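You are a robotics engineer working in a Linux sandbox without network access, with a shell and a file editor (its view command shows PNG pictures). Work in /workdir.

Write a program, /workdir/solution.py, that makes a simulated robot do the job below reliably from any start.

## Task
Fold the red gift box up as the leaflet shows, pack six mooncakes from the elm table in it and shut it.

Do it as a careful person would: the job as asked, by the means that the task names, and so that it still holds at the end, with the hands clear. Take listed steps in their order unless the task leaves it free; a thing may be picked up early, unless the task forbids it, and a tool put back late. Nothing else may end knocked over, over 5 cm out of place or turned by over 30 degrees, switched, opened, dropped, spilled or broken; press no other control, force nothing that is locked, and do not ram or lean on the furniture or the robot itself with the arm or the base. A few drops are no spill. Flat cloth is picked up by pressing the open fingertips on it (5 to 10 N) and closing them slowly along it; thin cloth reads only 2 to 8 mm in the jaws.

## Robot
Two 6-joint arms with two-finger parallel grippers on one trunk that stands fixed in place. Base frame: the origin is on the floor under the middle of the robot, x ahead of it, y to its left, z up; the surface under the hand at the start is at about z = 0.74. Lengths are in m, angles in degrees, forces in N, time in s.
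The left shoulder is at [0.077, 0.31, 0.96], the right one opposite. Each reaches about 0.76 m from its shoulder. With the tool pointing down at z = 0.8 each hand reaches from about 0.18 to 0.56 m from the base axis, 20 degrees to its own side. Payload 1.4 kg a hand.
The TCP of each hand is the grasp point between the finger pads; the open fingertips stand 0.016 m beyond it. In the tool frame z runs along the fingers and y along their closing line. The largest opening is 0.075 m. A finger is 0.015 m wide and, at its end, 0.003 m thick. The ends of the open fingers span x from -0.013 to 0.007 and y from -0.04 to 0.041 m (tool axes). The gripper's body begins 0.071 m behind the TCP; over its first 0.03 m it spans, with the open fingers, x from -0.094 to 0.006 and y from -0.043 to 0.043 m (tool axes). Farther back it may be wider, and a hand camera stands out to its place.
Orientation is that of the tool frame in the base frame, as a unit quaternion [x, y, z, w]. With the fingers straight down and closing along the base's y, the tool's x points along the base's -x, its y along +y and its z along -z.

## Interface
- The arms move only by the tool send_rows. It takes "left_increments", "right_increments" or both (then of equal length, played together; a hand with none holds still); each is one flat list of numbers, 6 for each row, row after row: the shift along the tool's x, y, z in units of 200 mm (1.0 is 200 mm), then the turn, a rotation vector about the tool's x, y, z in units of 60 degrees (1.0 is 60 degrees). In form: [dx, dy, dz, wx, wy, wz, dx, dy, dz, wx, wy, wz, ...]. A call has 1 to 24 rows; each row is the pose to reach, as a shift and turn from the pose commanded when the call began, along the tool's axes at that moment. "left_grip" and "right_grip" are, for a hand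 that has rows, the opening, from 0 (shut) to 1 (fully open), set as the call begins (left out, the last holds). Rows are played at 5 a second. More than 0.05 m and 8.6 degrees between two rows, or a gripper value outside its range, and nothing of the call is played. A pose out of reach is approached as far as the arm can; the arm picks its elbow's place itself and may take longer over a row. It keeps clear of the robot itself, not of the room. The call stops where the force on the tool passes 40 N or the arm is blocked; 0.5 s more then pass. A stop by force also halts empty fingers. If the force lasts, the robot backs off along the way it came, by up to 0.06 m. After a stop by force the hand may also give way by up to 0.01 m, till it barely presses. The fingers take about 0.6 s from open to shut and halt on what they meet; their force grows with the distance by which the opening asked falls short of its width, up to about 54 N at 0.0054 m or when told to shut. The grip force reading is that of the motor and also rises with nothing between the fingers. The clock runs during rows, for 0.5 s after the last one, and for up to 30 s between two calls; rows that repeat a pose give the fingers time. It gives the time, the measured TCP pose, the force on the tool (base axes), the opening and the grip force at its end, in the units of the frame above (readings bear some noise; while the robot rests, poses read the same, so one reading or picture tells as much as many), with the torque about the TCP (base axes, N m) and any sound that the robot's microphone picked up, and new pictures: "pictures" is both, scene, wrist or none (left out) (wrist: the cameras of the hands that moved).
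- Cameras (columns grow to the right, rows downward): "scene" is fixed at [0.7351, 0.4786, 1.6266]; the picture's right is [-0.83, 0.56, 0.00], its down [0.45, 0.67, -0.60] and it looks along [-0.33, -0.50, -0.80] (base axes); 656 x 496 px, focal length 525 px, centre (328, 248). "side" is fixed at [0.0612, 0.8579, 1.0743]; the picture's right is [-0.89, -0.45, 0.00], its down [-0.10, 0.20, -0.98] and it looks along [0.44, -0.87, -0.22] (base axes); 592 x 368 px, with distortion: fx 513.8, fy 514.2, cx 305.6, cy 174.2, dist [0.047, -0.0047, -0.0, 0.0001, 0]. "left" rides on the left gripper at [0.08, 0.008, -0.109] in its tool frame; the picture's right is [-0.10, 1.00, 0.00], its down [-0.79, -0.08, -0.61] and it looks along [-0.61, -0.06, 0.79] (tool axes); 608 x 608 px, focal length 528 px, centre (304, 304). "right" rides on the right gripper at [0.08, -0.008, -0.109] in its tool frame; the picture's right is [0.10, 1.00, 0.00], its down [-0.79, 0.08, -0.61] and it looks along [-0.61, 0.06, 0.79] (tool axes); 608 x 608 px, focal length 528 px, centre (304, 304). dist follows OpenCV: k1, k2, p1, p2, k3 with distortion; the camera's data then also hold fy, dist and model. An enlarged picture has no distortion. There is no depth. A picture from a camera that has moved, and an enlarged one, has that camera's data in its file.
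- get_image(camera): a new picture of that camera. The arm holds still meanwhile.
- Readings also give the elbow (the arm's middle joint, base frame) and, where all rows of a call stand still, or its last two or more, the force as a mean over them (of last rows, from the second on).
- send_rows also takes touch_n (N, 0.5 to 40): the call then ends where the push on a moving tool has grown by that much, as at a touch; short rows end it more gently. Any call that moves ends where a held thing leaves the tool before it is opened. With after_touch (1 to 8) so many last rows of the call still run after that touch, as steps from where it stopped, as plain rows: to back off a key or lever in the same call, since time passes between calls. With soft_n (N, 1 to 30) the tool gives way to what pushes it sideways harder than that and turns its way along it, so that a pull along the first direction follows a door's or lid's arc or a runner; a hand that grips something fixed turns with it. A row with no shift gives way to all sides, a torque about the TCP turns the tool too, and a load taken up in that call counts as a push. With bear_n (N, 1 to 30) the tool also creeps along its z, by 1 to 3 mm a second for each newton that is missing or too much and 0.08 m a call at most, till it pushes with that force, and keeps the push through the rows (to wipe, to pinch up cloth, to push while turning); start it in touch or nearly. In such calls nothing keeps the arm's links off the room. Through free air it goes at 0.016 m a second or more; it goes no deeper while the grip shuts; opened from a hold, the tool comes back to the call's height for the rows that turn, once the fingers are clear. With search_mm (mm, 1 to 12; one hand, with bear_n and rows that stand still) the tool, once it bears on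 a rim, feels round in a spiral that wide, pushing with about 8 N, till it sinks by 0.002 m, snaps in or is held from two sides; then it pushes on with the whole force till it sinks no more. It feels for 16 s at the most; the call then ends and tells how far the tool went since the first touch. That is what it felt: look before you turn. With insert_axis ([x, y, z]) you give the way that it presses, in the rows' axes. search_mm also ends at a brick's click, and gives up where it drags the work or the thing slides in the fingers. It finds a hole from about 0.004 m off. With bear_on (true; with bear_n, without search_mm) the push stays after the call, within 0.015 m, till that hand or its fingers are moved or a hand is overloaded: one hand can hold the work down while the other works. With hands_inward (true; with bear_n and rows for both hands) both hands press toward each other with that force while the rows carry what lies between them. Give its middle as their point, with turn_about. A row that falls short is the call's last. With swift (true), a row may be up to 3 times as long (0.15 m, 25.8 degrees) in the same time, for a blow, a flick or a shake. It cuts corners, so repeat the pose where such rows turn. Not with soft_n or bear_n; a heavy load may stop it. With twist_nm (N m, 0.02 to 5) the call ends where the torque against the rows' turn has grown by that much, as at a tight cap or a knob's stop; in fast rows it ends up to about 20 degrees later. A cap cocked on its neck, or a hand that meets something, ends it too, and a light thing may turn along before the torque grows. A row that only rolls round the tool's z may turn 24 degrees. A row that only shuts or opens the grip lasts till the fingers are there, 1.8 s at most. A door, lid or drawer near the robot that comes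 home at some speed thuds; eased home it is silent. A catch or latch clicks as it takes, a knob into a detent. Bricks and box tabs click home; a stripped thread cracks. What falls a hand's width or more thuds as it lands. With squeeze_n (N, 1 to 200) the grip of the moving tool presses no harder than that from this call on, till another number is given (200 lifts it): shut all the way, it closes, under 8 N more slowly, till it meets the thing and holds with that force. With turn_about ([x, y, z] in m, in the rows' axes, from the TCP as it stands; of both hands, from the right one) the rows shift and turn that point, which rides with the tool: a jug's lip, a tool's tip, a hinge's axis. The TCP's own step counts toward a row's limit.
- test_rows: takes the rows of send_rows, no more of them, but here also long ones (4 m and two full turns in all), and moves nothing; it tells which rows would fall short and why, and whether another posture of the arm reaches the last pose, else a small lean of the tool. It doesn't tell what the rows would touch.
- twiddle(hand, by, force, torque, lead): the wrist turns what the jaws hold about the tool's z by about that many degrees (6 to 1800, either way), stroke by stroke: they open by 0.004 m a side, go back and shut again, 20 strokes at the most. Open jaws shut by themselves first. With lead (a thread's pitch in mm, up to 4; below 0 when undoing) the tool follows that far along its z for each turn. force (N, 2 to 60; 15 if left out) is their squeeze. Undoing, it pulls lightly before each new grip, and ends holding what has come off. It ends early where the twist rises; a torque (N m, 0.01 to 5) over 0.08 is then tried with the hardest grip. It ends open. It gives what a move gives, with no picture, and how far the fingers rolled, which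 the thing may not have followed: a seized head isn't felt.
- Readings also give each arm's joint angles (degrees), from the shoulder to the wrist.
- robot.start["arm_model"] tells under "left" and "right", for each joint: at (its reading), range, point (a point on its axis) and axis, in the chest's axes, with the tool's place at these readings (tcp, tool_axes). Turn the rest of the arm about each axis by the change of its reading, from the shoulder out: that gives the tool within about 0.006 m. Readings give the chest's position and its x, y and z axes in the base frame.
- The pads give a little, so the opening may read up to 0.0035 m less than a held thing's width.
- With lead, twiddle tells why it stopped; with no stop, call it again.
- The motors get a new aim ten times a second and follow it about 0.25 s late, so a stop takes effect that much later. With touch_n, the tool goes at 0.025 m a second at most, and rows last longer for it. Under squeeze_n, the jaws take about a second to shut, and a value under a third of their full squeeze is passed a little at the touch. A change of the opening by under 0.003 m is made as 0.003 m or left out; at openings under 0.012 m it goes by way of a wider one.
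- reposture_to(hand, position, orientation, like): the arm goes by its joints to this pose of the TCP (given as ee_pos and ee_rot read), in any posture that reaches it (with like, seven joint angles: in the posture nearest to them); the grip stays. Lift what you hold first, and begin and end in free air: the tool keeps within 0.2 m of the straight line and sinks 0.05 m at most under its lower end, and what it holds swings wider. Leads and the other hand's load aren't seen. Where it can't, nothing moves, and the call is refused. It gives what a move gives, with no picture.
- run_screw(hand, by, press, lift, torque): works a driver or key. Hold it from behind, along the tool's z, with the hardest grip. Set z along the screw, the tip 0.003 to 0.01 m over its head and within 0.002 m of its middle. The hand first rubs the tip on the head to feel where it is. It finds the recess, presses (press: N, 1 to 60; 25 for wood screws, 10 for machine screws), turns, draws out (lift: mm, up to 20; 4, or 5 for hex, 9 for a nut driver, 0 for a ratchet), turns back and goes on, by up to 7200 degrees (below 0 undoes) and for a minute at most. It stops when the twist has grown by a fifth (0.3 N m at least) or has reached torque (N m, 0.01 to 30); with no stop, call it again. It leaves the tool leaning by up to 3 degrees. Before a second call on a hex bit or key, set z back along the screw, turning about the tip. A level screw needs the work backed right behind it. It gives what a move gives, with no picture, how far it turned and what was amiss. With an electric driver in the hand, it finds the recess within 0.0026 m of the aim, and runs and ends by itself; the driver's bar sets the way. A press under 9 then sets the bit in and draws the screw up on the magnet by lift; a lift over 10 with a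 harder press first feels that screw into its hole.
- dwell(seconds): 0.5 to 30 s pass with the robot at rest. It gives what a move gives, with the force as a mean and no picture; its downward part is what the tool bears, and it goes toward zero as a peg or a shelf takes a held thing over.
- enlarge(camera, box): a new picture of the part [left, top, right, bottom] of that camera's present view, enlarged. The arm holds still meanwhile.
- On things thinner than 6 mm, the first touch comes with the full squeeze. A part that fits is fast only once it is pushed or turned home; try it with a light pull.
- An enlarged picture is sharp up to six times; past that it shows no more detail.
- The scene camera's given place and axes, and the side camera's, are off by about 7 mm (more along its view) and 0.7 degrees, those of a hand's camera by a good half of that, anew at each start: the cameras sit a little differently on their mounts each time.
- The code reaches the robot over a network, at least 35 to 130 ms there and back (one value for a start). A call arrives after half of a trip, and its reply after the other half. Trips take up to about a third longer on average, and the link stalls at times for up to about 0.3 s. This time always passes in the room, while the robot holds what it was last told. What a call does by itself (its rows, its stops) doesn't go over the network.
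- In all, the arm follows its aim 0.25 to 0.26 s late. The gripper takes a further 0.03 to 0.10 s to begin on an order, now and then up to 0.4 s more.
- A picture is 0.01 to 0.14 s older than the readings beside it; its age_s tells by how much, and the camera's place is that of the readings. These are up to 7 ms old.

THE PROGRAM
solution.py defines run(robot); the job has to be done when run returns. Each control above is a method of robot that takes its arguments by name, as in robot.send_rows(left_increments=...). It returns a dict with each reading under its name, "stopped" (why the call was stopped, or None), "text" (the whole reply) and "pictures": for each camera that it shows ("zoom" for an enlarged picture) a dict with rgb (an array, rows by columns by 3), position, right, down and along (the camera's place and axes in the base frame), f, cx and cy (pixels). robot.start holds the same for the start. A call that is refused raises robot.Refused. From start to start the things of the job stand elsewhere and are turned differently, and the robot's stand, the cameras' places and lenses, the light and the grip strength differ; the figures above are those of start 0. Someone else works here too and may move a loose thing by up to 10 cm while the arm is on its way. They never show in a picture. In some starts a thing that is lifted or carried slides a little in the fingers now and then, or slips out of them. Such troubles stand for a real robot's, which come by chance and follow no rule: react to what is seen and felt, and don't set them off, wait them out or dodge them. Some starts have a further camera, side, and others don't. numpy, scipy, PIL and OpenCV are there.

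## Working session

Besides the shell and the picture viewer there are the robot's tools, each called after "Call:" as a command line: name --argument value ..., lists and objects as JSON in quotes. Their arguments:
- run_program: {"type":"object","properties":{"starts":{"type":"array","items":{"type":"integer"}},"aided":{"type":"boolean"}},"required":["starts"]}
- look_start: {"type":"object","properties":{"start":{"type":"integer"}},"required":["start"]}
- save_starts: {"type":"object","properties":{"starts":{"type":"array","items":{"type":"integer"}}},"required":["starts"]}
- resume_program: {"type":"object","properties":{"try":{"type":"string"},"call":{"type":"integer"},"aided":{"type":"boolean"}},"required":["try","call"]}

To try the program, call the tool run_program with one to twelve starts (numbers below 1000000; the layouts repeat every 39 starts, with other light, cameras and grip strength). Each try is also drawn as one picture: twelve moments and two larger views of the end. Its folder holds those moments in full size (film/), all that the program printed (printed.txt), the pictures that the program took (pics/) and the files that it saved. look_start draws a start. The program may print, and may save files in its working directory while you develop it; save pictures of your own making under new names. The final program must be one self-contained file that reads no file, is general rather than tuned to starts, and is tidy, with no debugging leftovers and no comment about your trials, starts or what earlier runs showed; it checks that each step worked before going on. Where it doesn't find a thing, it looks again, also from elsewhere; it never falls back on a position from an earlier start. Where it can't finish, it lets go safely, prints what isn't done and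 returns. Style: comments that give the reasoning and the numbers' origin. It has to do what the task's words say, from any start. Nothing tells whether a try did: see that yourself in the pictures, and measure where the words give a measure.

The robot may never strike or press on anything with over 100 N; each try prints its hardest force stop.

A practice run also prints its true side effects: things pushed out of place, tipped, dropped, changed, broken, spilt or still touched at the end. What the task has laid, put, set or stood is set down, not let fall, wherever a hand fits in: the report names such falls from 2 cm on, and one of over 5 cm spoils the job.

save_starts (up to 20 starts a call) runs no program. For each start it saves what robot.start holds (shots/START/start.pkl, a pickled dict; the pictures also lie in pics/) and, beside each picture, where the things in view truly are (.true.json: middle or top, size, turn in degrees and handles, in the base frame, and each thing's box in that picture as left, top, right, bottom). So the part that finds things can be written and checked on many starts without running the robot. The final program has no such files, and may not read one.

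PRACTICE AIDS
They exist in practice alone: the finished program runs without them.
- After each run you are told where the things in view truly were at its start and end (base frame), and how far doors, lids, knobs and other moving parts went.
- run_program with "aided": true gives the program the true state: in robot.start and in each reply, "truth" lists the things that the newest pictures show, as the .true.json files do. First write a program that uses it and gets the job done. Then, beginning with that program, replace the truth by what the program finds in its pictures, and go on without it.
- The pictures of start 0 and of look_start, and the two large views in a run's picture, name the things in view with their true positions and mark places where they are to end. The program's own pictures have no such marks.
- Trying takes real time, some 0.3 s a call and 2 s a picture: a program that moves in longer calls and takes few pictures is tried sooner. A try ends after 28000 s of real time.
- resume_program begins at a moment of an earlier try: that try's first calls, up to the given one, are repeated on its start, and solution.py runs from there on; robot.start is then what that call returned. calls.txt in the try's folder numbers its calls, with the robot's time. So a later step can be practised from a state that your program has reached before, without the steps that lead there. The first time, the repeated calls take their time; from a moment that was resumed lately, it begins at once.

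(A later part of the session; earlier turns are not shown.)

```bash
cd /workdir; sed -n 1,470p src/6_steps.py
```

```text
# ------------------------------------------------------------------------------------------------
# Taking hold of card. A crease is stiff up to some 25 degrees and soft beyond. Let go, it springs
# back to about 0.58 of the angle at which it was held, if that lasted 8 s or more; so a panel that
# is to stand square by itself is held near 147 degrees.

FLAT = np.eye(4)
SETTING = 9
OVER = 147
PANEL_LENGTH = {"side": 41.1 * MM, "inner": 40.1 * MM, "flap": 32.5 * MM}
SLANTS, FLIPS = (0, -20, 20, -35, 35, -50, 50), (1, -1)
AZIMUTHS = range(0, 360, 30)
FRONT, LID = ("front", "rim", "inner"), ("back", "lid", "flap")
# With its tabs in their slots, the front wall holds these creases fast.
LOCKED = {"front": 89.3, "rim": 80, "inner": 99, **{("side", s): 88.3 for s in (NEAR, FAR)},
          **{("front ear", s): 89.7 for s in (NEAR, FAR)}}


def corner_rise(slant):
    """A slanted finger stands on a corner of its end, so its middle is higher."""
    return 4 * MM * abs(np.sin(np.radians(slant)))


class Bite:
    """A way for the jaws to take a panel: where along its crease, how slanted, and which way round."""

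    def __init__(self, name, along, slant, flip):
        self.name, self.along, self.slant, self.flip = name, along, slant, flip
        self.axis = PANELS[name][2]
        self.out = cross(Z, self.axis)
        self.touch = (name, PANELS[name][0])

    def axes(self, slant):
        """The fingers on the flat panel's faces, pointing at its crease."""
        z = turn(Z, slant) @ -self.out
        return np.column_stack([cross(self.flip * Z, z), self.flip * Z, z])

    def held(self, folds, out, floor=FLAT, width=0.004, force=NONE):
        """The panel between the jaws, their tips so far out from the crease."""
        T = floor @ motion_of(self.name, folds) @ pose(self.axes(self.slant), on_panel(self.name, self.along, out))
        return Key(T, width, force, folds=folds, touch=self.touch, floor=floor)

    def edge(self, folds, floor):
        length_of_panel = PANEL_LENGTH[self.name if self.name in PANEL_LENGTH else self.name[0]]
        return apply(floor @ motion_of(self.name, folds), on_panel(self.name, self.along, length_of_panel, -CARD / 2))

    def lift(self, shape, lean, push, loads):
        """Keys that take a panel off the table; shape gives the carton's folds and floor along the way.

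        The outer finger lands beside the free edge and lifts it by friction. The edge hangs on a
        corner of the finger's end, so once there is room below, the hand slants and skews to walk
        that corner under it. Then the card slides in between the fingers.
        """
        clear, keys = 0.024 * 0.2 / self.edge(*shape(0.2))[2], []
        for share, width, depth, slant, skew in (
                (0, 0.07, 0, 0, -6), (0.8 * clear, 0.06, 0, 0, -6), (clear, 0.06, 0, self.slant, -6),
                (clear + 0.06, 0.045, 0, self.slant, 5), (0.6, 0.03, 0, self.slant, 2),
                (1, 0.019, 0, self.slant, 0), (1, 0.019, 0.024, self.slant, 0)):
            folds, floor = shape(share)
            edge = self.edge(folds, floor)
            rise = unit(self.edge(*shape(share + 0.01)) - edge)
            force = push * cross(self.axis, rise) + np.interp(share, [0, 0.4, 1], [0, *loads]) * rise
            R = turn(self.axis, 83 - (lean - 7) * share ** 2) @ turn(self.out, skew * np.sign(self.slant))
            tip = edge + R @ (width / 2 * Z - (depth - corner_rise(slant)) * self.out)
            keys.append(Key(pose(R @ self.axes(slant), tip), width, force, -self.flip * width / 2 * Y, folds, self.touch, floor))
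        beside = keys[0].but(0.012 * self.out, force=-6 * Z)
        return [beside.slack(0.05 * Z), beside, keys[0].but(force=keys[0].force - 4 * Z)] + keys[1:]

    def straddle(self, width, inside, press=8):
        """Both fingertips level with the floor, the inner one bearing on it so far inside the crease."""
        return self.held({self.name: 90}, 0).but(
            self.out * (width / 2 - inside) + (CARD / 2 + 1.25 * corner_rise(self.slant)) * Z,
            width=width, force=-press * Z, at=self.flip * width / 2 * Y, folds={})


LIFT_KEYS = 9
SIDE_HOLD = 0.022  # nearer to the crease, the inner finger would jam in the fold


def take_edge(cell, side, keys):
    """Play a lift and shut the jaws on the card."""
    cell.land(side, keys[1])
    cell.do(side, keys[2], pace=(0.008, 6, 3))
    for key in keys[3:LIFT_KEYS]:
        cell.do(side, key, pace=(0.012, 4, 5), grip=key.width)
    cell.pinch(side, key.but(force=key.force / 2))


def astride(bite, folds):
    """The open jaws on both sides of a side's crease; the floor has to be pinned only if the side lies low."""
    key = bite.straddle(0.066, 0.012)
    return key if folds[bite.name] < 42 else key.slack(0.018 * Z)


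def take_side(cell, side, bite):
    """The outer finger wipes a side upright as the jaws shut. Gives their distance from the crease.

    Up to some 60 degrees the side's edge sticks to the pad and lifts the hand, so the push stays on.
    """
    key = astride(bite, cell.belief.folds)
    if key.force.any():
        cell.land(side, key)
        for width, inside in ((0.04, 0.008), (0.02, 0.006), (0.01, 0.004)):
            key = bite.straddle(width, inside, 12)
            cell.do(side, key, grip=width, hold=2)
    else:
        cell.do(side, key)
        key = bite.held({bite.name: 90}, SIDE_HOLD, force=-2 * Z)
    cell.pinch(side, key)
    return np.clip(cell.tip(side)[2, 3] - CARD / 2, 0.014, 0.032)


def beak(wall, outer, across, force, slant, flip, folds=(), along=0.0):
    """The jaws at the front or back wall, seen from the side, in mm.

    outer is the outer fingertip, out from the box's middle and up; across leads from it to the
    other fingertip, inward and up; the force is inward and up too.
    """
    s = 1 if wall == "back" else -1
    outer, across = MM * np.array([0, s * outer[0], outer[1]]), MM * np.array([0, -s * across[0], across[1]])
    R = turn(X, angle_about(-s * Y, across, X) + 90 * s) @ Bite(wall, 0, slant, flip).axes(slant)
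    T = pose(R, outer + across / 2 + corner_rise(slant) * Z + along * X)
    return Key(T, length(across), (0, -s * force[0], force[1]), folds=folds, touch=FRONT + LID)


def outside(name, out, folds, off=0):
    """The y and z of a point so far out on a panel's outer face and so far off it, all in mm."""
    return apply(motion_of(name, folds), on_panel(name, 0, out * MM, -CARD / 2 - off * MM))[1:] / MM


def pressing(point, tilt, azimuth, roll, width, force, **rest):
    """The fingertips bearing on a level face."""
    R = aim(heading(azimuth, tilt), -heading(azimuth + roll))
    return Key(pose(R, np.asarray(point) + corner_rise(tilt) * Z), width, -force * Z, **rest)


# ------------------------------------------------------------------------------------------------
# The helping hand. The blank weighs next to nothing, so all but the sides need it held down.

class Hold(Task):
    """Both open fingertips bear on card that still lies flat."""

    def __init__(self, cell, places, force, tilts=(0, 15, 30)):
        super().__init__(cell)
        self.grid, self.force = [places, tilts, AZIMUTHS, (0, 180)], force

    def keys(self, y, *lean):
        key = pressing([0, y, CARD], *lean, 0.06, self.force, touch=("floor",) + FRONT + LID)
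        return [key.slack(0.07 * Z), key]

    def cost(self, y, tilt, azimuth, roll):
        return tilt / 300 + (tilt == 0 and roll > 0)

    def take_hold(self, way):
        self.cell.land(way.side, self.keys(*way.how)[1])

    def release(self, way):
        above, key = self.keys(*way.how)
        self.cell.do(way.side, key.slack(), above)

    def leave(self, way, rival):
        self.release(way)
        self.cell.travel({way.side: self.cell.lookouts(way.side, rival.swept)[0]})


class Pin(Hold):
    """The shut fingers bear on the far side, near enough to its crease to keep it flat while the floor tips."""

    def __init__(self, cell):
        super().__init__(cell, (0.045, 0.02, -0.02, -0.045), 16)
        self.grid[1:] = (5, 20, 35), AZIMUTHS, (0, -90, 90)

    def keys(self, y, *lean):
        key = pressing([-0.105, y, CARD], *lean, 0, self.force, touch=("floor", ("side", FAR)),
                       folds={("side", FAR): RaiseSides.TIPPED}, floor=tipped(RaiseSides.TIPPED))
        return [key.slack(0.05 * Z, folds={}, floor=FLAT), key]

    def cost(self, y, tilt, azimuth, roll):
        return tilt / 300


class Clamp(Hold):
    """The jaws hold the finished front wall, which is stiff, from above."""

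    THICKNESS = 9.4 * MM

    def __init__(self, cell):
        Task.__init__(self, cell)
        self.grid = [SLANTS, FLIPS, (0, -0.04, 0.04)]

    def keys(self, slant, flip, along):
        key = beak("front", (83, 26), (24, 0), (0, 0), slant, flip, along=along)
        return [key.but(0.05 * Z), key]

    def cost(self, slant, flip, along):
        return abs(slant) / 300 + 2 * abs(along)

    def take_hold(self, way):
        key = self.keys(*way.how)[1]
        self.cell.do(way.side, key, hold=1)
        self.cell.pinch(way.side, key, self.THICKNESS)

    def release(self, way):
        self.cell.let_go(way.side, self.keys(*way.how)[1], 0.024)


# ------------------------------------------------------------------------------------------------
# The leaflet's steps. Each one says what it expects of the creases; the next look finds the truth.

def tipped(angle):
    """The floor's motion when it tips about the far side's crease."""
    return spin(HINGES["side", FAR], -angle)


class RaiseSides(Task):
    """Lift the near edge with the far side pinned: that creases both sides, so that fingers get behind them."""

    TIPPED = 52
    grid = [((30, 30), (38, 22)), (0, -0.03, 0.03), (-30, 30), FLIPS]
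    together = [(np.s_[:LIFT_KEYS + 1], ALL)]

    def __init__(self, cell):
        super().__init__(cell)
        self.helper = Pin(cell)

    def keys(self, lift, *how):
        near, far, (tilt, lean) = ("side", NEAR), ("side", FAR), lift
        bite = Bite(near, *how)
        eased = bite.held({near: 55}, 0.022)
        return (bite.lift(lambda u: ({near: 5 * u, far: tilt * u}, tipped(tilt * u)), lean, 4, (0.9, 1.5))
                + [bite.held({near: a, far: self.TIPPED}, 0.022, tipped(b)) for a, b in ((20, self.TIPPED), (50, 20), (80, 6))]
                + [bite.held({near: 95}, 0.022, force=-4 * Z), eased, eased.but(back=0.05, width=0.03)])

    def do(self, way, aid):
        cell, side, keys = self.cell, way.side, self.approach(way, aid)
        take_edge(cell, side, keys)
        keys = keys[LIFT_KEYS:]
        cell.do(side, keys[0])
        cell.wait(5)
        self.helper.leave(aid, way)
        cell.belief.expect({("side", NEAR): 53, ("side", FAR): 28})
        cell.do(side, *keys[1:3])
        cell.do(side, keys[3], pace=SLOW)
        cell.wait(4)
        cell.do(side, keys[4])
        cell.let_go(side, keys[4], 0.03)


class FoldSide(Task):
    """Pinch a side from above and lay it over onto the floor; pressed down, the table takes the reaction.

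    A side that leans out holds its front ear up, and the front wall's rim would jam on that.
    """

    grid = [(0, -0.045, 0.045), SLANTS, FLIPS]

    def __init__(self, cell, name):
        self.cell, self.name, self.over = cell, name, OVER + 2 + 2 * min(cell.goes[name], 2)

    def keys(self, *how, out=SIDE_HOLD):
        bite = Bite(self.name, *how)
        start, eased = astride(bite, self.folds), bite.held({self.name: 88}, out + 0.002)
        return ([start.slack((0.065 - start.T[2, 3]) * Z), start]
                + [bite.held({self.name: a}, out, force=-4 * Z) for a in np.linspace(105, self.over, 3)]
                + [eased, eased.but(back=0.05, width=0.03)])

    def cost(self, along, slant, flip):
        return abs(slant) / 400 + abs(along)

    def do(self, way, aid):
        cell, side = self.cell, way.side
        self.approach(way, aid)
        keys = self.keys(*way.how, out=take_side(cell, side, Bite(self.name, *way.how)))
        # The ears meet the floor before the side is quite over, and stay bent back a little.
        cell.belief.expect({self.name: 87, **{(ear, self.name[1]): -12 for ear in ("front ear", "back ear")
                                              if self.folds[ear, self.name[1]] < 20}})
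        cell.do(side, *keys[2:5])
        cell.wait(SETTING)
        cell.do(side, keys[5])
        cell.let_go(side, keys[5], 0.03)


class FoldTab(Task):
    """An ear or a wing: the jaws come round it, shut, turn it over, bring it back to square and open."""

    def do(self, way, aid):
        cell, side, keys = self.cell, way.side, self.approach(way, aid)
        cell.do(side, keys[1], hold=1)
        cell.pinch(side, keys[2])
        cell.belief.expect({self.name: 0.58 * keys[5].folds[self.name]})
        cell.do(side, *keys[3:6], pace=(0.012, 7.5, 12))
        cell.check_grip(side)
        cell.wait(SETTING)
        cell.do(side, keys[6], pace=(0.02, 7.5, 12))
        cell.let_go(side, keys[6], 0.022)
        self.helper.release(aid)


class FoldEar(FoldTab):
    """The wrist may start part of the way round, with the jaws opened wider, to spare its roll."""

    def __init__(self, cell, name):
        self.cell, self.name = cell, name
        # At a pinch the front wall pushes its ears home as it rises; the back wall would jam on its own.
        self.grid = [(OVER,) if name[0] == "back ear" else (OVER, 135), (0, 12, 24, 36), FLIPS, (0, 18, 34)]
        folds = self.folds
        places = (-0.1, -0.135) * (abs(folds["front"]) < 8) + (0.16, 0.19, 0.22) * (abs(folds["back"] + folds["lid"]) < 8)
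        self.helper = Clamp(cell) if front_is_rolled(folds) else Hold(cell, places or (0,), 16)

    def keys(self, over, lean, flip, ahead):
        wall, rest = PANELS[self.name][0], self.folds[self.name]
        bite = Bite(self.name, 0, -self.name[1] * PANELS[self.name][2][0] * (90 - lean), flip)
        # A finger's heel slopes out at 36 degrees. Where it faces the crease, it has to clear the side.
        out = 0.024 + 0.017 * np.tan(np.radians(36 - lean)) * (bite.axes(bite.slant)[:, 0] @ bite.out > 0)

        def at(angle, width=0.004):
            return bite.held({wall: self.folds[wall], self.name: angle}, out, width=width)

        first, skew = rest + ahead, np.tan(np.radians(ahead))
        start = at(first, 0.028 + 0.03 * skew)
        start = start.but(-flip * start.T[:3, 1] * (out + 0.004) * skew, folds={})
        return ([start.but(back=0.05), start] + [at(a) for a in np.linspace(first, over, 4)]
                + [at(86), at(86, 0.022).but(back=0.05)])

    def cost(self, over, lean, flip, ahead):
        return (OVER - over) / 40 + ahead / 200 + lean / 400


class CreaseRim(Task):
    """Crease the rim before the wall goes up: it is the stiffer of the two creases and would stay flat."""

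    sides = ("left",)
    grid = [(12, 20), (0, -0.018, 0.018), (-30, 30), FLIPS]
    together = [(np.s_[:LIFT_KEYS + 1], ALL)]
    # The front, rim and inner creases and the push downward. With the front wall steep, the push
    # bends the rim; then the wall is laid down again over it.
    STAGES = ((70, 10, 9, 8), (78, 20, 18, 16), (78, 32, 20, 20), (66, 44, 18, 18), (45, 62, 16, 12),
              (15, 95, 15, 6), (28, 56, 4, 0))

    def __init__(self, cell):
        super().__init__(cell)
        self.helper = Hold(cell, (0.02, 0.04), 22)

    def keys(self, lean, *how):
        def shape(u):
            return {"front": 58 * u, "rim": 9 * min(u / 0.45, 1), "inner": 7 * min(u / 0.45, 1)}, FLAT

        bite = Bite("inner", *how)
        keys = [bite.held(dict(zip(FRONT, stage)), 0.024, force=-stage[3] * Z) for stage in self.STAGES]
        return bite.lift(shape, lean, 4.5, (4, 2.5)) + keys + [keys[-1].but(back=0.05, width=0.03)]

    def do(self, way, aid):
        cell, side, keys = self.cell, way.side, self.approach(way, aid)
        take_edge(cell, side, keys)
        keys = keys[LIFT_KEYS:]
        cell.do(side, keys[0], pace=SLOW)
        self.helper.leave(aid, way)
        cell.belief.expect({"front": 23, "rim": 60, "inner": 3})
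        for key in keys[1:6]:
            cell.do(side, key, pace=CREEP, hold=1)
        cell.wait(SETTING)
        cell.do(side, keys[6])
        cell.let_go(side, keys[6], 0.03)


class RollFront(Task):
    """The outer finger pushes the front wall upright; the other rides on the inner wall and rolls it down.

    The tabs scrape over the floor at the end, and lever the rim up. Higher up, the pad's friction would
    stop that, so the jaws shut just above the floor.
    """

    sides = ("left",)
    grid = [SLANTS[:5], FLIPS]
    # The outer fingertip, the way to the other, the push, and the creases as they then are.
    STAGES = (((162, 65), (27, 36), (0, 0), ()), ((162, 11), (27, 36), (0, 0), ()), ((140, 11), (27, 36), (0, 0), ()),
              ((120, 17), (27, 36), (1, 0), (36, 68, 4)), ((97, 21), (27, 36), (2, 0), (50, 70, 4)),
              ((85, 24), (27, 36), (5, 0), (70, 65, 4)), ((76, 26), (27, 36), (6, 0), (90, 60, 3)),
              ((76, 26), (32, 27), (6, -1), (90, 75, 4)), ((76, 25), (33, 17), (6, -3), (90, 92, 8)),
              ((76, 23), (33, 9), (6, -4), (90, 96, 25)), ((76, 16), (32, 4), (5, -5), (90, 97, 40)),
              ((76, 6), (31, 0), (4, -5), (90, 97, 54)), ((76, 6), (25, 0), (2, -3), (90, 92, 66)),
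              ((76, 6), (19, 0), (1, -2), (90, 82, 86)), ((77, 6), (13, 0), (0, -1), (90, 70, 108)))

    def __init__(self, cell):
        super().__init__(cell)
        self.helper = Hold(cell, (0.04, 0.058), 19, (0, 15, 30, 42))

    def keys(self, slant, flip):
        return [beak("front", *stage[:3], slant, flip, zip(FRONT, stage[3])) for stage in self.STAGES]

    def cost(self, slant, flip):
        return abs(slant) / 200

    def do(self, way, aid):
        cell, side, keys, extra = self.cell, way.side, self.approach(way, aid), 0
        cell.do(side, *keys[1:3])
        cell.do(side, *keys[3:7], pace=CREEP, hold=2)
        for key in keys[7:]:
            for go in range(6):
                cell.do(side, key.but(force=key.force - extra * Z), pace=CREEP, grip=key.width if go else None, hold=1)
                # An ear that stands proud holds the roof up, and with it the hand; that takes more push.
                high = cell.tip(side)[2, 3] - key.T[2, 3]
                extra = np.clip(extra + 500 * (high - 0.002), 0, 14)
                if go and high < 0.004 and cell.hands[side].width < key.width + 0.002:
                    break
        cell.belief.expect({**LOCKED, "rim": 72, "inner": 106})
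        cell.wait(3)
        cell.let_go(side, keys[-1])
        self.helper.release(aid)


class LockFront(Task):
    """Clamped lightly at the top, the inner wall's tabs stand over their slots; a push drags them in."""

    sides = ("left",)
    grid = [SLANTS[:5], FLIPS, (0, 0.05, -0.05)]

    def keys(self, slant, flip, along):
        key = beak("front", (84, 26), (26, 0), (0, 0), slant, flip, along=along)
        rim = key.but([0, 0.002, 0.018], width=0, force=-18 * Z)
        return [key.but(0.05 * Z), key, key.but(force=-18 * Z), rim.slack(0.012 * Z), rim]

    def cost(self, slant, flip, along):
        return abs(slant) / 200 + abs(along)

    def do(self, way, aid):
        cell, side, (above, key, _, over_rim, rim) = self.cell, way.side, self.approach(way, aid)
        cell.do(side, key, hold=1)
        cell.do(side, key, grip=0, squeeze_n=10, hold=9)
        for force in (6, 12, 18):
            if cell.clicks < 2:
                cell.do(side, key.but(force=-force * Z), pace=(0.004, 3, 3), hold=3)
        cell.do(side, Key(cell.tip(side)), grip=0.014, squeeze_n=FULL_SQUEEZE, hold=4)
        cell.let_go(side, key)
        if cell.clicks < 2:
            # The tabs are in the slots' mouths by now, so a press on the rim sends them home.
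            cell.do(side, over_rim, grip=0, hold=2)
            cell.land(side, rim)
            cell.wait(1)
            cell.do(side, rim.slack(), above)
        if cell.clicks < 2:
            raise Trouble("the tabs haven't clicked")


class LiftLid(Task):
    """Take the flap's edge off the table and pull it up, which creases the lid and the back wall."""

    sides = ("right",)
    grid = [(14, 22), (0, -0.04, 0.04), (-30, 30), FLIPS]

    def __init__(self, cell):
        super().__init__(cell)
        self.helper = Hold(cell, (0.02, 0.035), 26)

    def keys(self, lean, *how):
        def shape(u):
            soft = np.interp(u, [0, 0.6, 1], [0, 1, 0.45])
            return {"back": 50 * u - 12 * soft, "lid": 11 * soft, "flap": 1.5 * soft}, FLAT

        bite = Bite("flap", *how)
        eased = bite.held({"back": 30, "lid": 26}, 0.017)
        return bite.lift(shape, lean, 4, (1.5, 0.5)) + [bite.held({"back": 60, "lid": 25}, 0.017, force=12 * Z),
                                                        eased, eased.but(back=0.05, width=0.03)]

    def do(self, way, aid):
        cell, side, keys = self.cell, way.side, self.approach(way, aid)
        take_edge(cell, side, keys)
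        cell.belief.expect({"back": 31, "lid": 22})
        cell.do(side, keys[-3])
```

```bash
cd /workdir; sed -n 471,900p src/6_steps.py; cat src/7_main.py
```

```text
        cell.wait(5)
        cell.do(side, keys[-2])
        cell.let_go(side, keys[-2], 0.03)
        self.helper.release(aid)


class FoldWing(FoldTab):
    """The lid follows the hand easily, so it may be raised or lowered to suit the wrist."""

    sides = ("right",)
    grid = [(25, 45, 55, 65, 80), FLIPS, (0, 25, 50), (0, -10, 10)]
    place = (0.42, 0.06, 156)

    def __init__(self, cell, name):
        self.cell, self.name, self.helper = cell, name, Clamp(cell)

    def keys(self, slant, flip, ahead, raised):
        sign, rest = PANELS[self.name][2][1], self.folds
        bite = Bite(self.name, sign * 0.036, -sign * slant, flip)

        def at(angle, raised=0, width=0.004):
            return bite.held({"back": rest["back"] + raised, "lid": rest["lid"], self.name: angle}, 0.018, width=width)

        now, first = at(rest[self.name]).T, min(rest[self.name] + ahead, 100)
        start = at(first, width=0.03 + 0.0003 * ahead)
        start = start.but(now[:3, 3] - start.T[:3, 3], folds={})
        return [start.but(-0.05 * now[:3, 2]), start, at(first), at((first + 115) / 2, raised / 2), at(115, raised),
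                at(OVER, raised), at(86), at(86, width=0.022).but(back=0.05)]

    def cost(self, slant, flip, ahead, raised):
        return ahead / 300 + abs(raised) / 200


class FoldFlap(FoldTab):
    """The flap is left short of square: its spring against the front wall is what keeps the lid shut."""

    sides = ("right",)
    grid = [(30, 20, 10), (0, -0.04, 0.04), SLANTS, FLIPS]
    name, place = "flap", (0.42, 0.06, 166)

    def __init__(self, cell):
        self.cell, self.helper = cell, Clamp(cell)

    def keys(self, low, *how):
        bite, rest = Bite("flap", *how), self.folds
        start = bite.held(rest, 0.016, width=0.034)

        def at(raised, angle, **rest):
            return bite.held({"back": raised / 2, "lid": raised / 2, "flap": angle}, 0.017, **rest)

        return [start.but(back=0.05), start, start.but(width=0.004),
                at((low + rest["back"] + rest["lid"]) / 2, max(60, rest["flap"])), at(low, 95),
                at(low, 120, force=2 * Y - 2 * Z), at(45, 68), at(45, 68, width=0.022).but(back=0.05)]

    def cost(self, low, along, slant, flip):
        return (30 - low) / 200 + abs(slant) / 400


def shut_by(gap, flap=70):
    """The creases with the lid so many degrees short of level."""
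    return {"back": 88, "lid": 92 - gap, "flap": flap}


class PushLid(Task):
    """The shut fingers sweep the back wall upright from behind, push the lid over, and brace the wall."""

    grid = [SLANTS[:5], FLIPS]

    def keys(self, *how):
        def finger(point, tilt, force, folds):
            return beak("back", point, 2 * heading(90 - tilt)[1::-1], force, *how, folds)

        def on(back, lid, out, tilt, force=(0, 0), off=1):
            folds = {"back": back, "lid": lid}
            return finger(outside("lid", out, folds, off), tilt, force, folds)

        back, lid = self.folds["back"], self.folds["lid"]
        return [on(back, lid, 175, 55, off=25), on(back, lid, 112, 55, off=22),
                on(max(back, 30), max(lid, 40), 108, 55), on(max(back, 45), max(lid, 55), 85, 52, (1, 0)),
                on(58, max(lid, 52), 40, 50, (3, 0)), finger((87, 31), 48, (6, 0), {"back": 72, "lid": 35}),
                finger((76, 28), 45, (7, 0), {"back": 90, "lid": 30}),
                on(88, -8, 60, 50, off=25), on(88, 2, 110, 50, off=8),
                on(88, 30, 80, 45, (4, -3), 0), on(88, 48, 78, 42, (2.5, -2.5), 0), on(88, 59, 74, 40, (1.5, -2.5), 0),
                on(88, 66, 60, 42, off=30)] + [
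            finger(point, 45, (force, 0), shut_by(20))
            for point, force in (((110, 85), 0), ((105, 27), 0), ((77, 27), 1), ((77, 27), 8), ((100, 32), 0), ((120, 90), 0))]

    def cost(self, slant, flip):
        return abs(slant) / 200


class ShutLid(Task):
    """The left hand lays one finger's face on the flap and the other on the lid, and turns both down.

    So pushed the flap stands just past square, and its edge passes inside the front wall. Before
    that, this hand sits astride the front wall so that the right one can't push the box away.
    """

    sides = ("left",)
    grid = [SLANTS[:5], FLIPS]
    together = [(np.s_[1:2], np.s_[:12]), (np.s_[2:6], np.s_[11:15]), (np.s_[6:11], np.s_[15:17])]
    place = FoldWing.place

    def __init__(self, cell):
        super().__init__(cell)
        self.helper = PushLid(cell)

    def keys(self, slant, flip):
        def key(gap, force, short=0, up=0):
            folds = shut_by(gap, 101)
            tip = outside("flap", 13.5, folds)
            normal = outside("flap", 13.5, folds, 1) - tip
            tip = tip + short * (outside("lid", 1, folds) - outside("lid", 0, folds)) + (0, up)
            key = beak("front", tip * [-1, 1], -70 * normal, force, slant, flip, folds if short == 0 else shut_by(gap))
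            return key.but(at=-0.035 * np.sign(key.T[1, 1]) * Y)

        seat, ready = beak("front", (77, 28), (15, 12), (0, -10), slant, flip), key(18, (0, 0), 34, 70)
        return [seat.slack([0, -0.012, 0.045]), seat, seat.slack([0, -0.06, 0.018]), ready.but(-0.05 * Y), ready,
                key(18, (0, -3), 34), key(19, (2, -3), 12), key(21, (8, -5)), key(15, (8, -6)), key(8, (8, -7)),
                key(8, (0, -4), 6), key(8, (0, 0), 14, 6), key(8, (0, 0), 30, 50)]

    def cost(self, slant, flip):
        return abs(slant) / 300

    def do(self, way, aid):
        cell, left, right = self.cell, self.keys(*way.how), self.helper.keys(*aid.how)
        cell.travel({"left": left[0], "right": right[0].but(width=0)})
        cell.glance("left")
        cell.do("left", left[1].slack(-0.004 * Y), left[1], pace=SLOW)
        cell.glance("right")
        right = self.helper.keys(*aid.how)
        cell.do("right", right[1])
        for part in (right[2:7], right[7:12]):
            cell.both({"right": part, "left": [left[1].but(force=left[1].force - key.force * Y) for key in part]},
                      (0.012, 6, 6))
            cell.wait(4)
        cell.belief.expect({"back": 90, "lid": 58})
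        cell.do("left", left[1].slack(), *left[2:4])
        cell.do("left", left[4], grip=left[4].width)
        cell.hands["left"].anchor()
        cell.do("left", left[5], pace=SLOW)
        cell.do("right", *right[12:15])
        cell.hands["right"].anchor()
        cell.do("right", right[15])
        for key, brace in zip(left[6:11], (15, 16, 16, 16, 15)):
            cell.both({"left": [key], "right": [right[brace]]}, (0.008, 6, 6), hold=1)
        cell.belief.expect({"back": 86, "lid": 88, "flap": 89})
        cell.both({"left": left[11:], "right": right[17:]}, STEADY)


class PressLid(Task):
    """Press the lid home near its front edge."""

    grid = [(0, 15, 30), AZIMUTHS]

    def keys(self, tilt, azimuth):
        key = pressing([0, -0.042, 0.045], tilt, azimuth, 0, 0, 10, touch=LID)
        return [key.slack(0.06 * Z), key.slack(0.004 * Z), key]

    def cost(self, tilt, azimuth):
        return tilt / 200

    def do(self, way, aid):
        cell, keys = self.cell, self.approach(way, aid)
        cell.do(way.side, *keys[1:], pace=(0.008, 6, 4))
        cell.belief.expect({"back": 86, "lid": 95, "flap": 85})
        cell.wait(4)
        cell.do(way.side, *keys[1::-1])


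def front_is_rolled(folds):
    return folds["front"] > 75 and folds["rim"] + folds["inner"] > 150


# ------------------------------------------------------------------------------------------------
# Moving the box to where the wrists can reach round it. The box frame stays put during a move.

def moved(key, motion, share, **changes):
    part = blend(on_table(0, 0, 0), shift(TABLE * Z) @ motion, share)
    part = shift(-TABLE * Z) @ part
    return key.but(T=part @ key.T, floor=part, **changes)


class Drag(Task):
    """The flat blank slides under the fingertips of both hands, though by less than half of their way."""

    sides = ("left",)
    PRESS, FOLLOWS, STRIDES = 7, 0.45, (2, 1.4, 0.8)

    def __init__(self, cell, goal, places=(-0.095, -0.05)):
        super().__init__(cell)
        self.goal, self.motion = goal, inverse(cell.belief.box) @ goal
        self.grid = [places, (0, 0.05), (5, 20, 35), range(90, 271, 45), (0, 180)]
        self.helper = Drag(cell, goal, (0.2, 0.16)) if places[0] < 0 else None

    def keys(self, y, x, *lean):
        key = pressing([x, y, CARD], *lean, 0.03, self.PRESS, touch=("floor",) + FRONT + LID)
        way = apply(self.motion, key.T[:3, 3]) - key.T[:3, 3]
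        pull = key.force + 0.4 * self.PRESS * way / max(length(way), 0.02)  # the table's friction
        end = moved(key, self.motion, 1)
        return [key.slack(0.05 * Z), key] + [moved(key, self.motion, u, force=pull) for u in (0.2, 0.6, 1)] + [end.slack(0.05 * Z)]

    def cost(self, y, x, tilt, azimuth, roll):
        return tilt / 200

    def do(self, way, aid):
        cell, keys = self.cell, {way.side: self.keys(*way.how), aid.side: self.helper.keys(*aid.how)}
        cell.travel({side: keys[side][0] for side in keys})
        cell.glance(way.side)
        cell.both({side: [k[1].slack(0.005 * Z), k[1].slack(-0.004 * Z), k[1]] for side, k in keys.items()})
        cell.both({side: k[2:5] for side, k in keys.items()}, (0.015, 6, 6), hold=1)
        cell.both({side: [k[4].slack(), k[5]] for side, k in keys.items()}, STEADY)
        cell.belief.box = blend(cell.belief.box, self.goal, self.FOLLOWS)
        cell.belief.loosen(0.03)


class Carry(Task):
    """Once a wall stands, one hand slides the box by it."""

    FOLLOWS, STRIDES = 1, (1, 0.55)

    def __init__(self, cell, goal):
        super().__init__(cell)
        self.goal, self.motion = goal, inverse(cell.belief.box) @ goal
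        walls = [("side", s) for s in (NEAR, FAR) if self.folds["side", s] > 15]
        self.grid = [["front"] if front_is_rolled(self.folds) else walls, (0, -0.04, 0.04), SLANTS, FLIPS]

    def keys(self, wall, along, slant, flip):
        if wall == "front":
            above, down = Clamp(self.cell).keys(slant, flip, along)
            key = down
        else:
            bite = Bite(wall, along, slant, flip)
            down, key = astride(bite, self.folds), bite.held({wall: 90}, SIDE_HOLD)
            above = down.slack((0.065 - down.T[2, 3]) * Z)
        end = moved(key, self.motion, 1)
        return ([above, down] + [moved(key.but(0.002 * Z), self.motion, u) for u in (0, 0.33, 0.67, 1)]
                + [end, end.but(back=0.05, width=0.026)])

    def cost(self, wall, along, slant, flip):
        return abs(slant) / 300 + 2 * abs(along) + 0.3 * (self.folds[wall] < 45)

    def do(self, way, aid):
        cell, side, keys, (wall, *how) = self.cell, way.side, self.approach(way, aid), way.how
        if wall == "front":
            cell.do(side, keys[1], hold=1)
            cell.pinch(side, keys[1], Clamp.THICKNESS)
        else:
            take_side(cell, side, Bite(wall, *how))
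            cell.belief.expect({wall: max(self.folds[wall], 48)})
        cell.do(side, *keys[2:7], pace=(0.012, 4, 8), hold=2)
        cell.let_go(side, keys[6])
        cell.belief.box = self.goal
        cell.belief.loosen(0.01)


AMPLE = 0.65  # a plan that scores so much can't gain by a move
PLACES = grid(np.arange(0.36, 0.52, 0.03), np.arange(-0.06, 0.13, 0.03), range(140, 213, 8))


def clear_way(cell, goal):
    """Whether the box keeps off the cakes and the leaflet as it slides to a pose, and its middle over the table."""
    room, box = cell.room, cell.belief.box
    outline = apply(fold(np.degrees(cell.belief["folds"]))[RIM_PANEL[::3]], RIM_AT[::3])
    poses = blend(box, goal, np.linspace(0, 1, 9))
    points = spread(poses, outline)
    gaps = np.min([from_cakes(points, np.reshape(room.loose, (-1, 3))).min(1),
                   cdist(points[:, ::3].reshape(-1, 3), room.leaflet).reshape(9, -1).min(1) - 0.01,
                   points[..., 1].min(1) - room.end - 0.01,
                   points[..., 0].mean(1) - room.edge - 0.025, poses[:, 0, 3] - room.edge - 0.045], 0)
    return gaps[-1] > min(0.012, gaps[0] + 0.002) and gaps.min() > min(0.008, gaps[0] - 0.002)


def better_place(cell, task, now):
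    """A move of the box after which a task scores clearly better than now, as a task with its plan; else None."""
    box, best, to_beat, tests = cell.belief.box, None, -1, 0
    here = np.array([*box[:2, 3], yaw_of(box) % 360])
    costs = (length((PLACES - task.place) / [0.4, 0.5, 200]) + length((PLACES - here) / [2, 2, 800])
             + 3 * np.maximum(cell.room.edge + 0.105 - PLACES[:, 0], 0))  # the floor had better not overhang
    mover = Drag if max(cell.belief.folds["side", s] for s in (NEAR, FAR)) < 15 else Carry
    for k in np.argsort(costs):
        if AMPLE - costs[k] <= to_beat or tests >= 60:
            break
        goal = on_table(*PLACES[k])
        if length((PLACES[k] - here) / [0.02, 0.02, 6]) < 1 or not clear_way(cell, goal):
            continue
        tests += 1
        score = min(task.plan(goal, 16)[0], AMPLE)
        for stride in mover.STRIDES if score > max(now + 0.12, to_beat + costs[k]) else ():
            move = mover(cell, blend(box, goal, stride))
            plan = move.plan(box, 20)
            if plan[0] > 0.2:
                worth = score - costs[k] - (1 - stride * mover.FOLLOWS) / 3
                if worth > to_beat:
                    best, to_beat = (move, plan), worth
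                break
            tests += 3
    return best


# ------------------------------------------------------------------------------------------------
# Packing. The spots leave 10 mm between cakes, and room along the walls for the wings and the flap.

SPOTS = [np.array([x, y, CARD + CAKE_HEIGHT]) for x, y in MM * grid((-58, 0, 58), (37, -20))]
TILTS = (8, 18, 30, 40, 47, 53)
CAKE_SQUEEZE = 4  # cakes keep a dent from 7 N on


def round_cake(top, tilt, azimuth, width):
    """The jaws round a cake's upper part. With the same tilt at both ends, it is set down level."""
    R = aim(heading(azimuth, tilt), -heading(azimuth))
    return Key(pose(R, top - 0.017 * Z + 0.007 * heading(azimuth) * np.sin(np.radians(tilt))), width, touch=("floor",))


class Pick(Task):
    def __init__(self, cell, cake):
        self.cell, self.cake, self.name = cell, cake, ("pick", *np.round(cake[:2], 1))
        self.grid = [TILTS, range(60, 301, 15)]

    def keys(self, tilt, azimuth):
        key = round_cake(apply(inverse(self.cell.belief.box), self.cake), tilt, azimuth, 0.068)
        return [key.but(0.03 * Z, back=0.06), key.but(0.03 * Z), key]

    def obstacles(self, box):
        cakes = super().obstacles(box)
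        return cakes[length(cakes - self.cake) > 0.02]


class Put(Task):
    def __init__(self, cell, spots):
        self.cell, self.name, self.spots = cell, ("put", len(cell.room.packed)), spots
        self.grid = [TILTS, range(60, 301, 15), range(len(spots))]

    def keys(self, tilt, azimuth, spot):
        key = round_cake(self.spots[spot], tilt, azimuth, 0.054)
        return [key.but(0.055 * Z), key.but(0.025 * Z), key]


def by_tilt(task, side):
    """A hand's best way for each tilt."""
    return {way.how[0]: way for way in task.ways(task.cell.belief.box, side, 120)[::-1]}


class Pack(Task):
    """Bring one cake to the next free spot, or, where no wrist can do that in one go, nearer first."""

    def __init__(self, cell):
        self.cell, self.name = cell, f"cake {len(cell.room.packed) + 1}"

    def match(self, spots):
        self.put = Put(self.cell, spots)
        best = -9, None, None
        for side in SIDES:
            puts = by_tilt(self.put, side)
            for pick in self.picks:
                for tilt, way in pick.by_tilt[side].items():
                    if tilt in puts:
                        # Cakes that lie far off need a flat hand, for which there is room only early on.
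                        score = min(way.score, puts[tilt].score, 0.6) - abs(tilt - 18) / 400 + 0.1 * pick.cake[0]
                        best = max(best, (score, (pick, way), puts[tilt]), key=lambda plan: plan[0])
        return best

    def plan(self, box, count=None):
        room = self.cell.room
        self.picks = [Pick(self.cell, cake) for cake in room.loose]
        for pick in self.picks:
            pick.by_tilt = {side: by_tilt(pick, side) for side in SIDES}
        spot = next((spot for spot in SPOTS if all(length(spot - cake) > 0.035 for cake in room.packed)), SPOTS[-1])
        return self.match([spot])

    def blame(self, way, aid):
        if way:
            way[0].blame(way[1], None)
            self.put.blame(aid, None)

    def carriage(self, side, start, end):
        """Keys from over one place to over another, no higher than a cake must be to pass what is below it."""
        cell, box, best = self.cell, self.cell.belief.box, (-np.inf, None)
        outline = apply(fold(np.degrees(cell.belief["folds"]))[RIM_PANEL], RIM_AT)
        cakes = apply(inverse(box), cell.room.all_cakes(box))
        a, b, swing = start.T[:3, 3], end.T[:3, 3], yaw_of(end.T @ inverse(start.T))
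        for via in ((a + b) / 2, (0.17, a[1], 0), (0.17, a[1] / 2, 0), (-0.17, a[1], 0), (-0.17, a[1] / 2, 0)):
            corners = np.array([a, via, (via[0], b[1] + (via[1] - b[1]) / 2, 0), b])[:, :2]
            run = np.r_[0, np.cumsum(length(np.diff(corners, axis=0)))]
            shares = np.linspace(0, 1, int(run[-1] / 0.02) + 2)
            places = np.column_stack([np.interp(shares * run[-1], run, corners[:, k]) for k in (0, 1)])
            below = np.maximum(np.where(cdist(places, outline[:, :2]) < 0.04, outline[:, 2], 0).max(1),
                               np.where(cdist(places, cakes[:, :2]) < 0.062, cakes[:, 2], 0).max(1, initial=0))
            heights = ndimage.maximum_filter1d(below, 3) + 0.011 + a[2]
            keys = [start.but(T=pose(turn(Z, swing * u) @ start.T[:3, :3], [*place, z]), width=0.048, touch=())
                    for u, place, z in zip(shares, places, heights)]
            batch = Batch(keys, self.folds)
            q = cell.joints(side, batch, box)[0]
            score = cell.hands[side].spare(q).min()
            if score > -0.2:
                clear = cell.clearance(side, batch, np.arange(len(keys)), box, q, q, cell.room.all_cakes(box))[0]
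                score = min(score, clear[1:-1].min(), 0.5) - 8 * heights.max() - run[-1]
                best = max(best, (score, keys), key=lambda option: option[0])
        if best[1] is None:
            raise Trouble("there is no way to the box for this cake")
        return best[1]

    def do(self, way, aid):
        cell, room, (pick, way), side = self.cell, self.cell.room, way, aid.side
        cell.travel({other(side): cell.lookouts(other(side), np.concatenate([way.swept, aid.swept]))[0],
                     side: pick.keys(*way.how)[0]})
        view = cell.belief.admit(cell.picture(side))
        near = [cake for cake in room.notice(cell.belief, view) if length(cake - pick.cake) < 0.03]
        if not near:
            room.loose = [cake for cake in room.loose if cake is not pick.cake]
            raise Trouble("a cake isn't where it was")
        pick.cake = near[0]
        room.loose = [cake for cake in room.loose if cake is not pick.cake]
        picks, puts = pick.keys(*way.how), self.put.keys(*aid.how)
        keys = self.carriage(side, picks[2], puts[2])
        cell.do(side, *picks[1:], pace=(0.014, 6, 8), hold=1)
        cell.pinch(side, picks[2], 2 * CAKE_RADIUS, CAKE_SQUEEZE)
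        try:
            cell.do(side, *keys, pace=(0.03, 7, 12), hold=1, holding=True)
            cell.hands[side].anchor()
            cell.check_grip(side, 2 * CAKE_RADIUS)
        except Trouble:
            if cell.hands[side].width > 0.03:
                cell.do(side, *keys[int(np.argmin([length((key.T - cell.tip(side))[:3, 3]) for key in keys]))::-1], picks[2])
            raise
        cell.do(side, puts[2], pace=SLOW, hold=1)
        cell.do(side, puts[2], grip=puts[2].width, squeeze_n=FULL_SQUEEZE, hold=2)
        room.packed.append(self.put.spots[aid.how[2]])
        cell.do(side, *puts[1::-1])


# ------------------------------------------------------------------------------------------------
# The job.

GOES = 5        # at any one step
GOOD = 0.45     # a plan that scores less is a reason to move the box first


def next_task(cell):
    """The first of the leaflet's steps that the creases show to be undone; None when the box is shut."""
    folds, goes = cell.belief.folds, cell.goes

    def short(name, wanted, enough):
        """After two goes at a crease, a smaller angle has to do."""
        return folds[name] < (wanted if goes[name] < 2 else enough)

    opening = 180 - folds["back"] - folds["lid"]
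    if not front_is_rolled(folds):
        if min(folds["side", s] for s in (NEAR, FAR)) < 12:
            return RaiseSides(cell)
        for s in (NEAR, FAR):
            # Laying a side over would crush an ear that is in already.
            if short(("side", s), 84, 78) and max(folds["front ear", s], folds["back ear", s]) < 20:
                return FoldSide(cell, ("side", s))
        creased = folds["rim"] + folds["inner"] > 35
        for (ear, wanted, enough), s in itertools.product((("back ear", 81, 72), ("front ear", 72, 55)), (NEAR, FAR)):
            if short((ear, s), enough if creased else wanted, enough):
                return FoldEar(cell, (ear, s))
        return RollFront(cell) if creased else CreaseRim(cell)
    if cell.clicks < 2 and goes["LockFront"] < 3:
        return LockFront(cell)
    if opening < 15 and len(cell.room.packed) >= len(SPOTS):
        return PressLid(cell) if opening > 4 or not goes["PressLid"] else None
    if opening > 150 and not cell.room.packed and folds["flap"] < 30:
        return LiftLid(cell)
    for name in (("wing", FAR), ("wing", NEAR)):
        if short(name, 81, 72):
            return FoldWing(cell, name)
    if short("flap", 56, 45):
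        return FoldFlap(cell)
    return Pack(cell) if len(cell.room.packed) < len(SPOTS) else ShutLid(cell)


def advance(cell, task):
    """Do a task, or move the box if the task has too little room where the box stands."""
    goes, (score, way, aid) = cell.goes, task.plan(cell.belief.box)
    if score < GOOD - 0.1 * goes["moves", task.name] and goes["moves", task.name] < 5 and not isinstance(task, Pack):
        move = better_place(cell, task, score)
        if move:
            goes["moves", task.name] += 1
            task, (score, way, aid) = move
    goes[task.name] += 1
    if score < -0.8:
        raise Trouble("no way is free")
    try:
        task.do(way, aid)
    except Trouble:
        task.blame(way, aid)
        raise


def run(robot):
    cell = Cell(robot)
    try:
        cell.calibrate()
        for _ in range(70):
            task = next_task(cell)
            if task is None:
                return
            if cell.goes[task.name] >= GOES:
                raise Trouble(f"{task.name} doesn't work out")
            try:
                advance(cell, task)
            except Trouble as trouble:
                print(f"{task.name}: {trouble}")
                cell.back_off()
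            if cell.clicks >= 2:
                cell.belief.fix(LOCKED)
            cell.look()
        raise Trouble("it takes too many steps")
    except Trouble as trouble:
        cell.back_off()
        print(f"Not done: {trouble}.")
```

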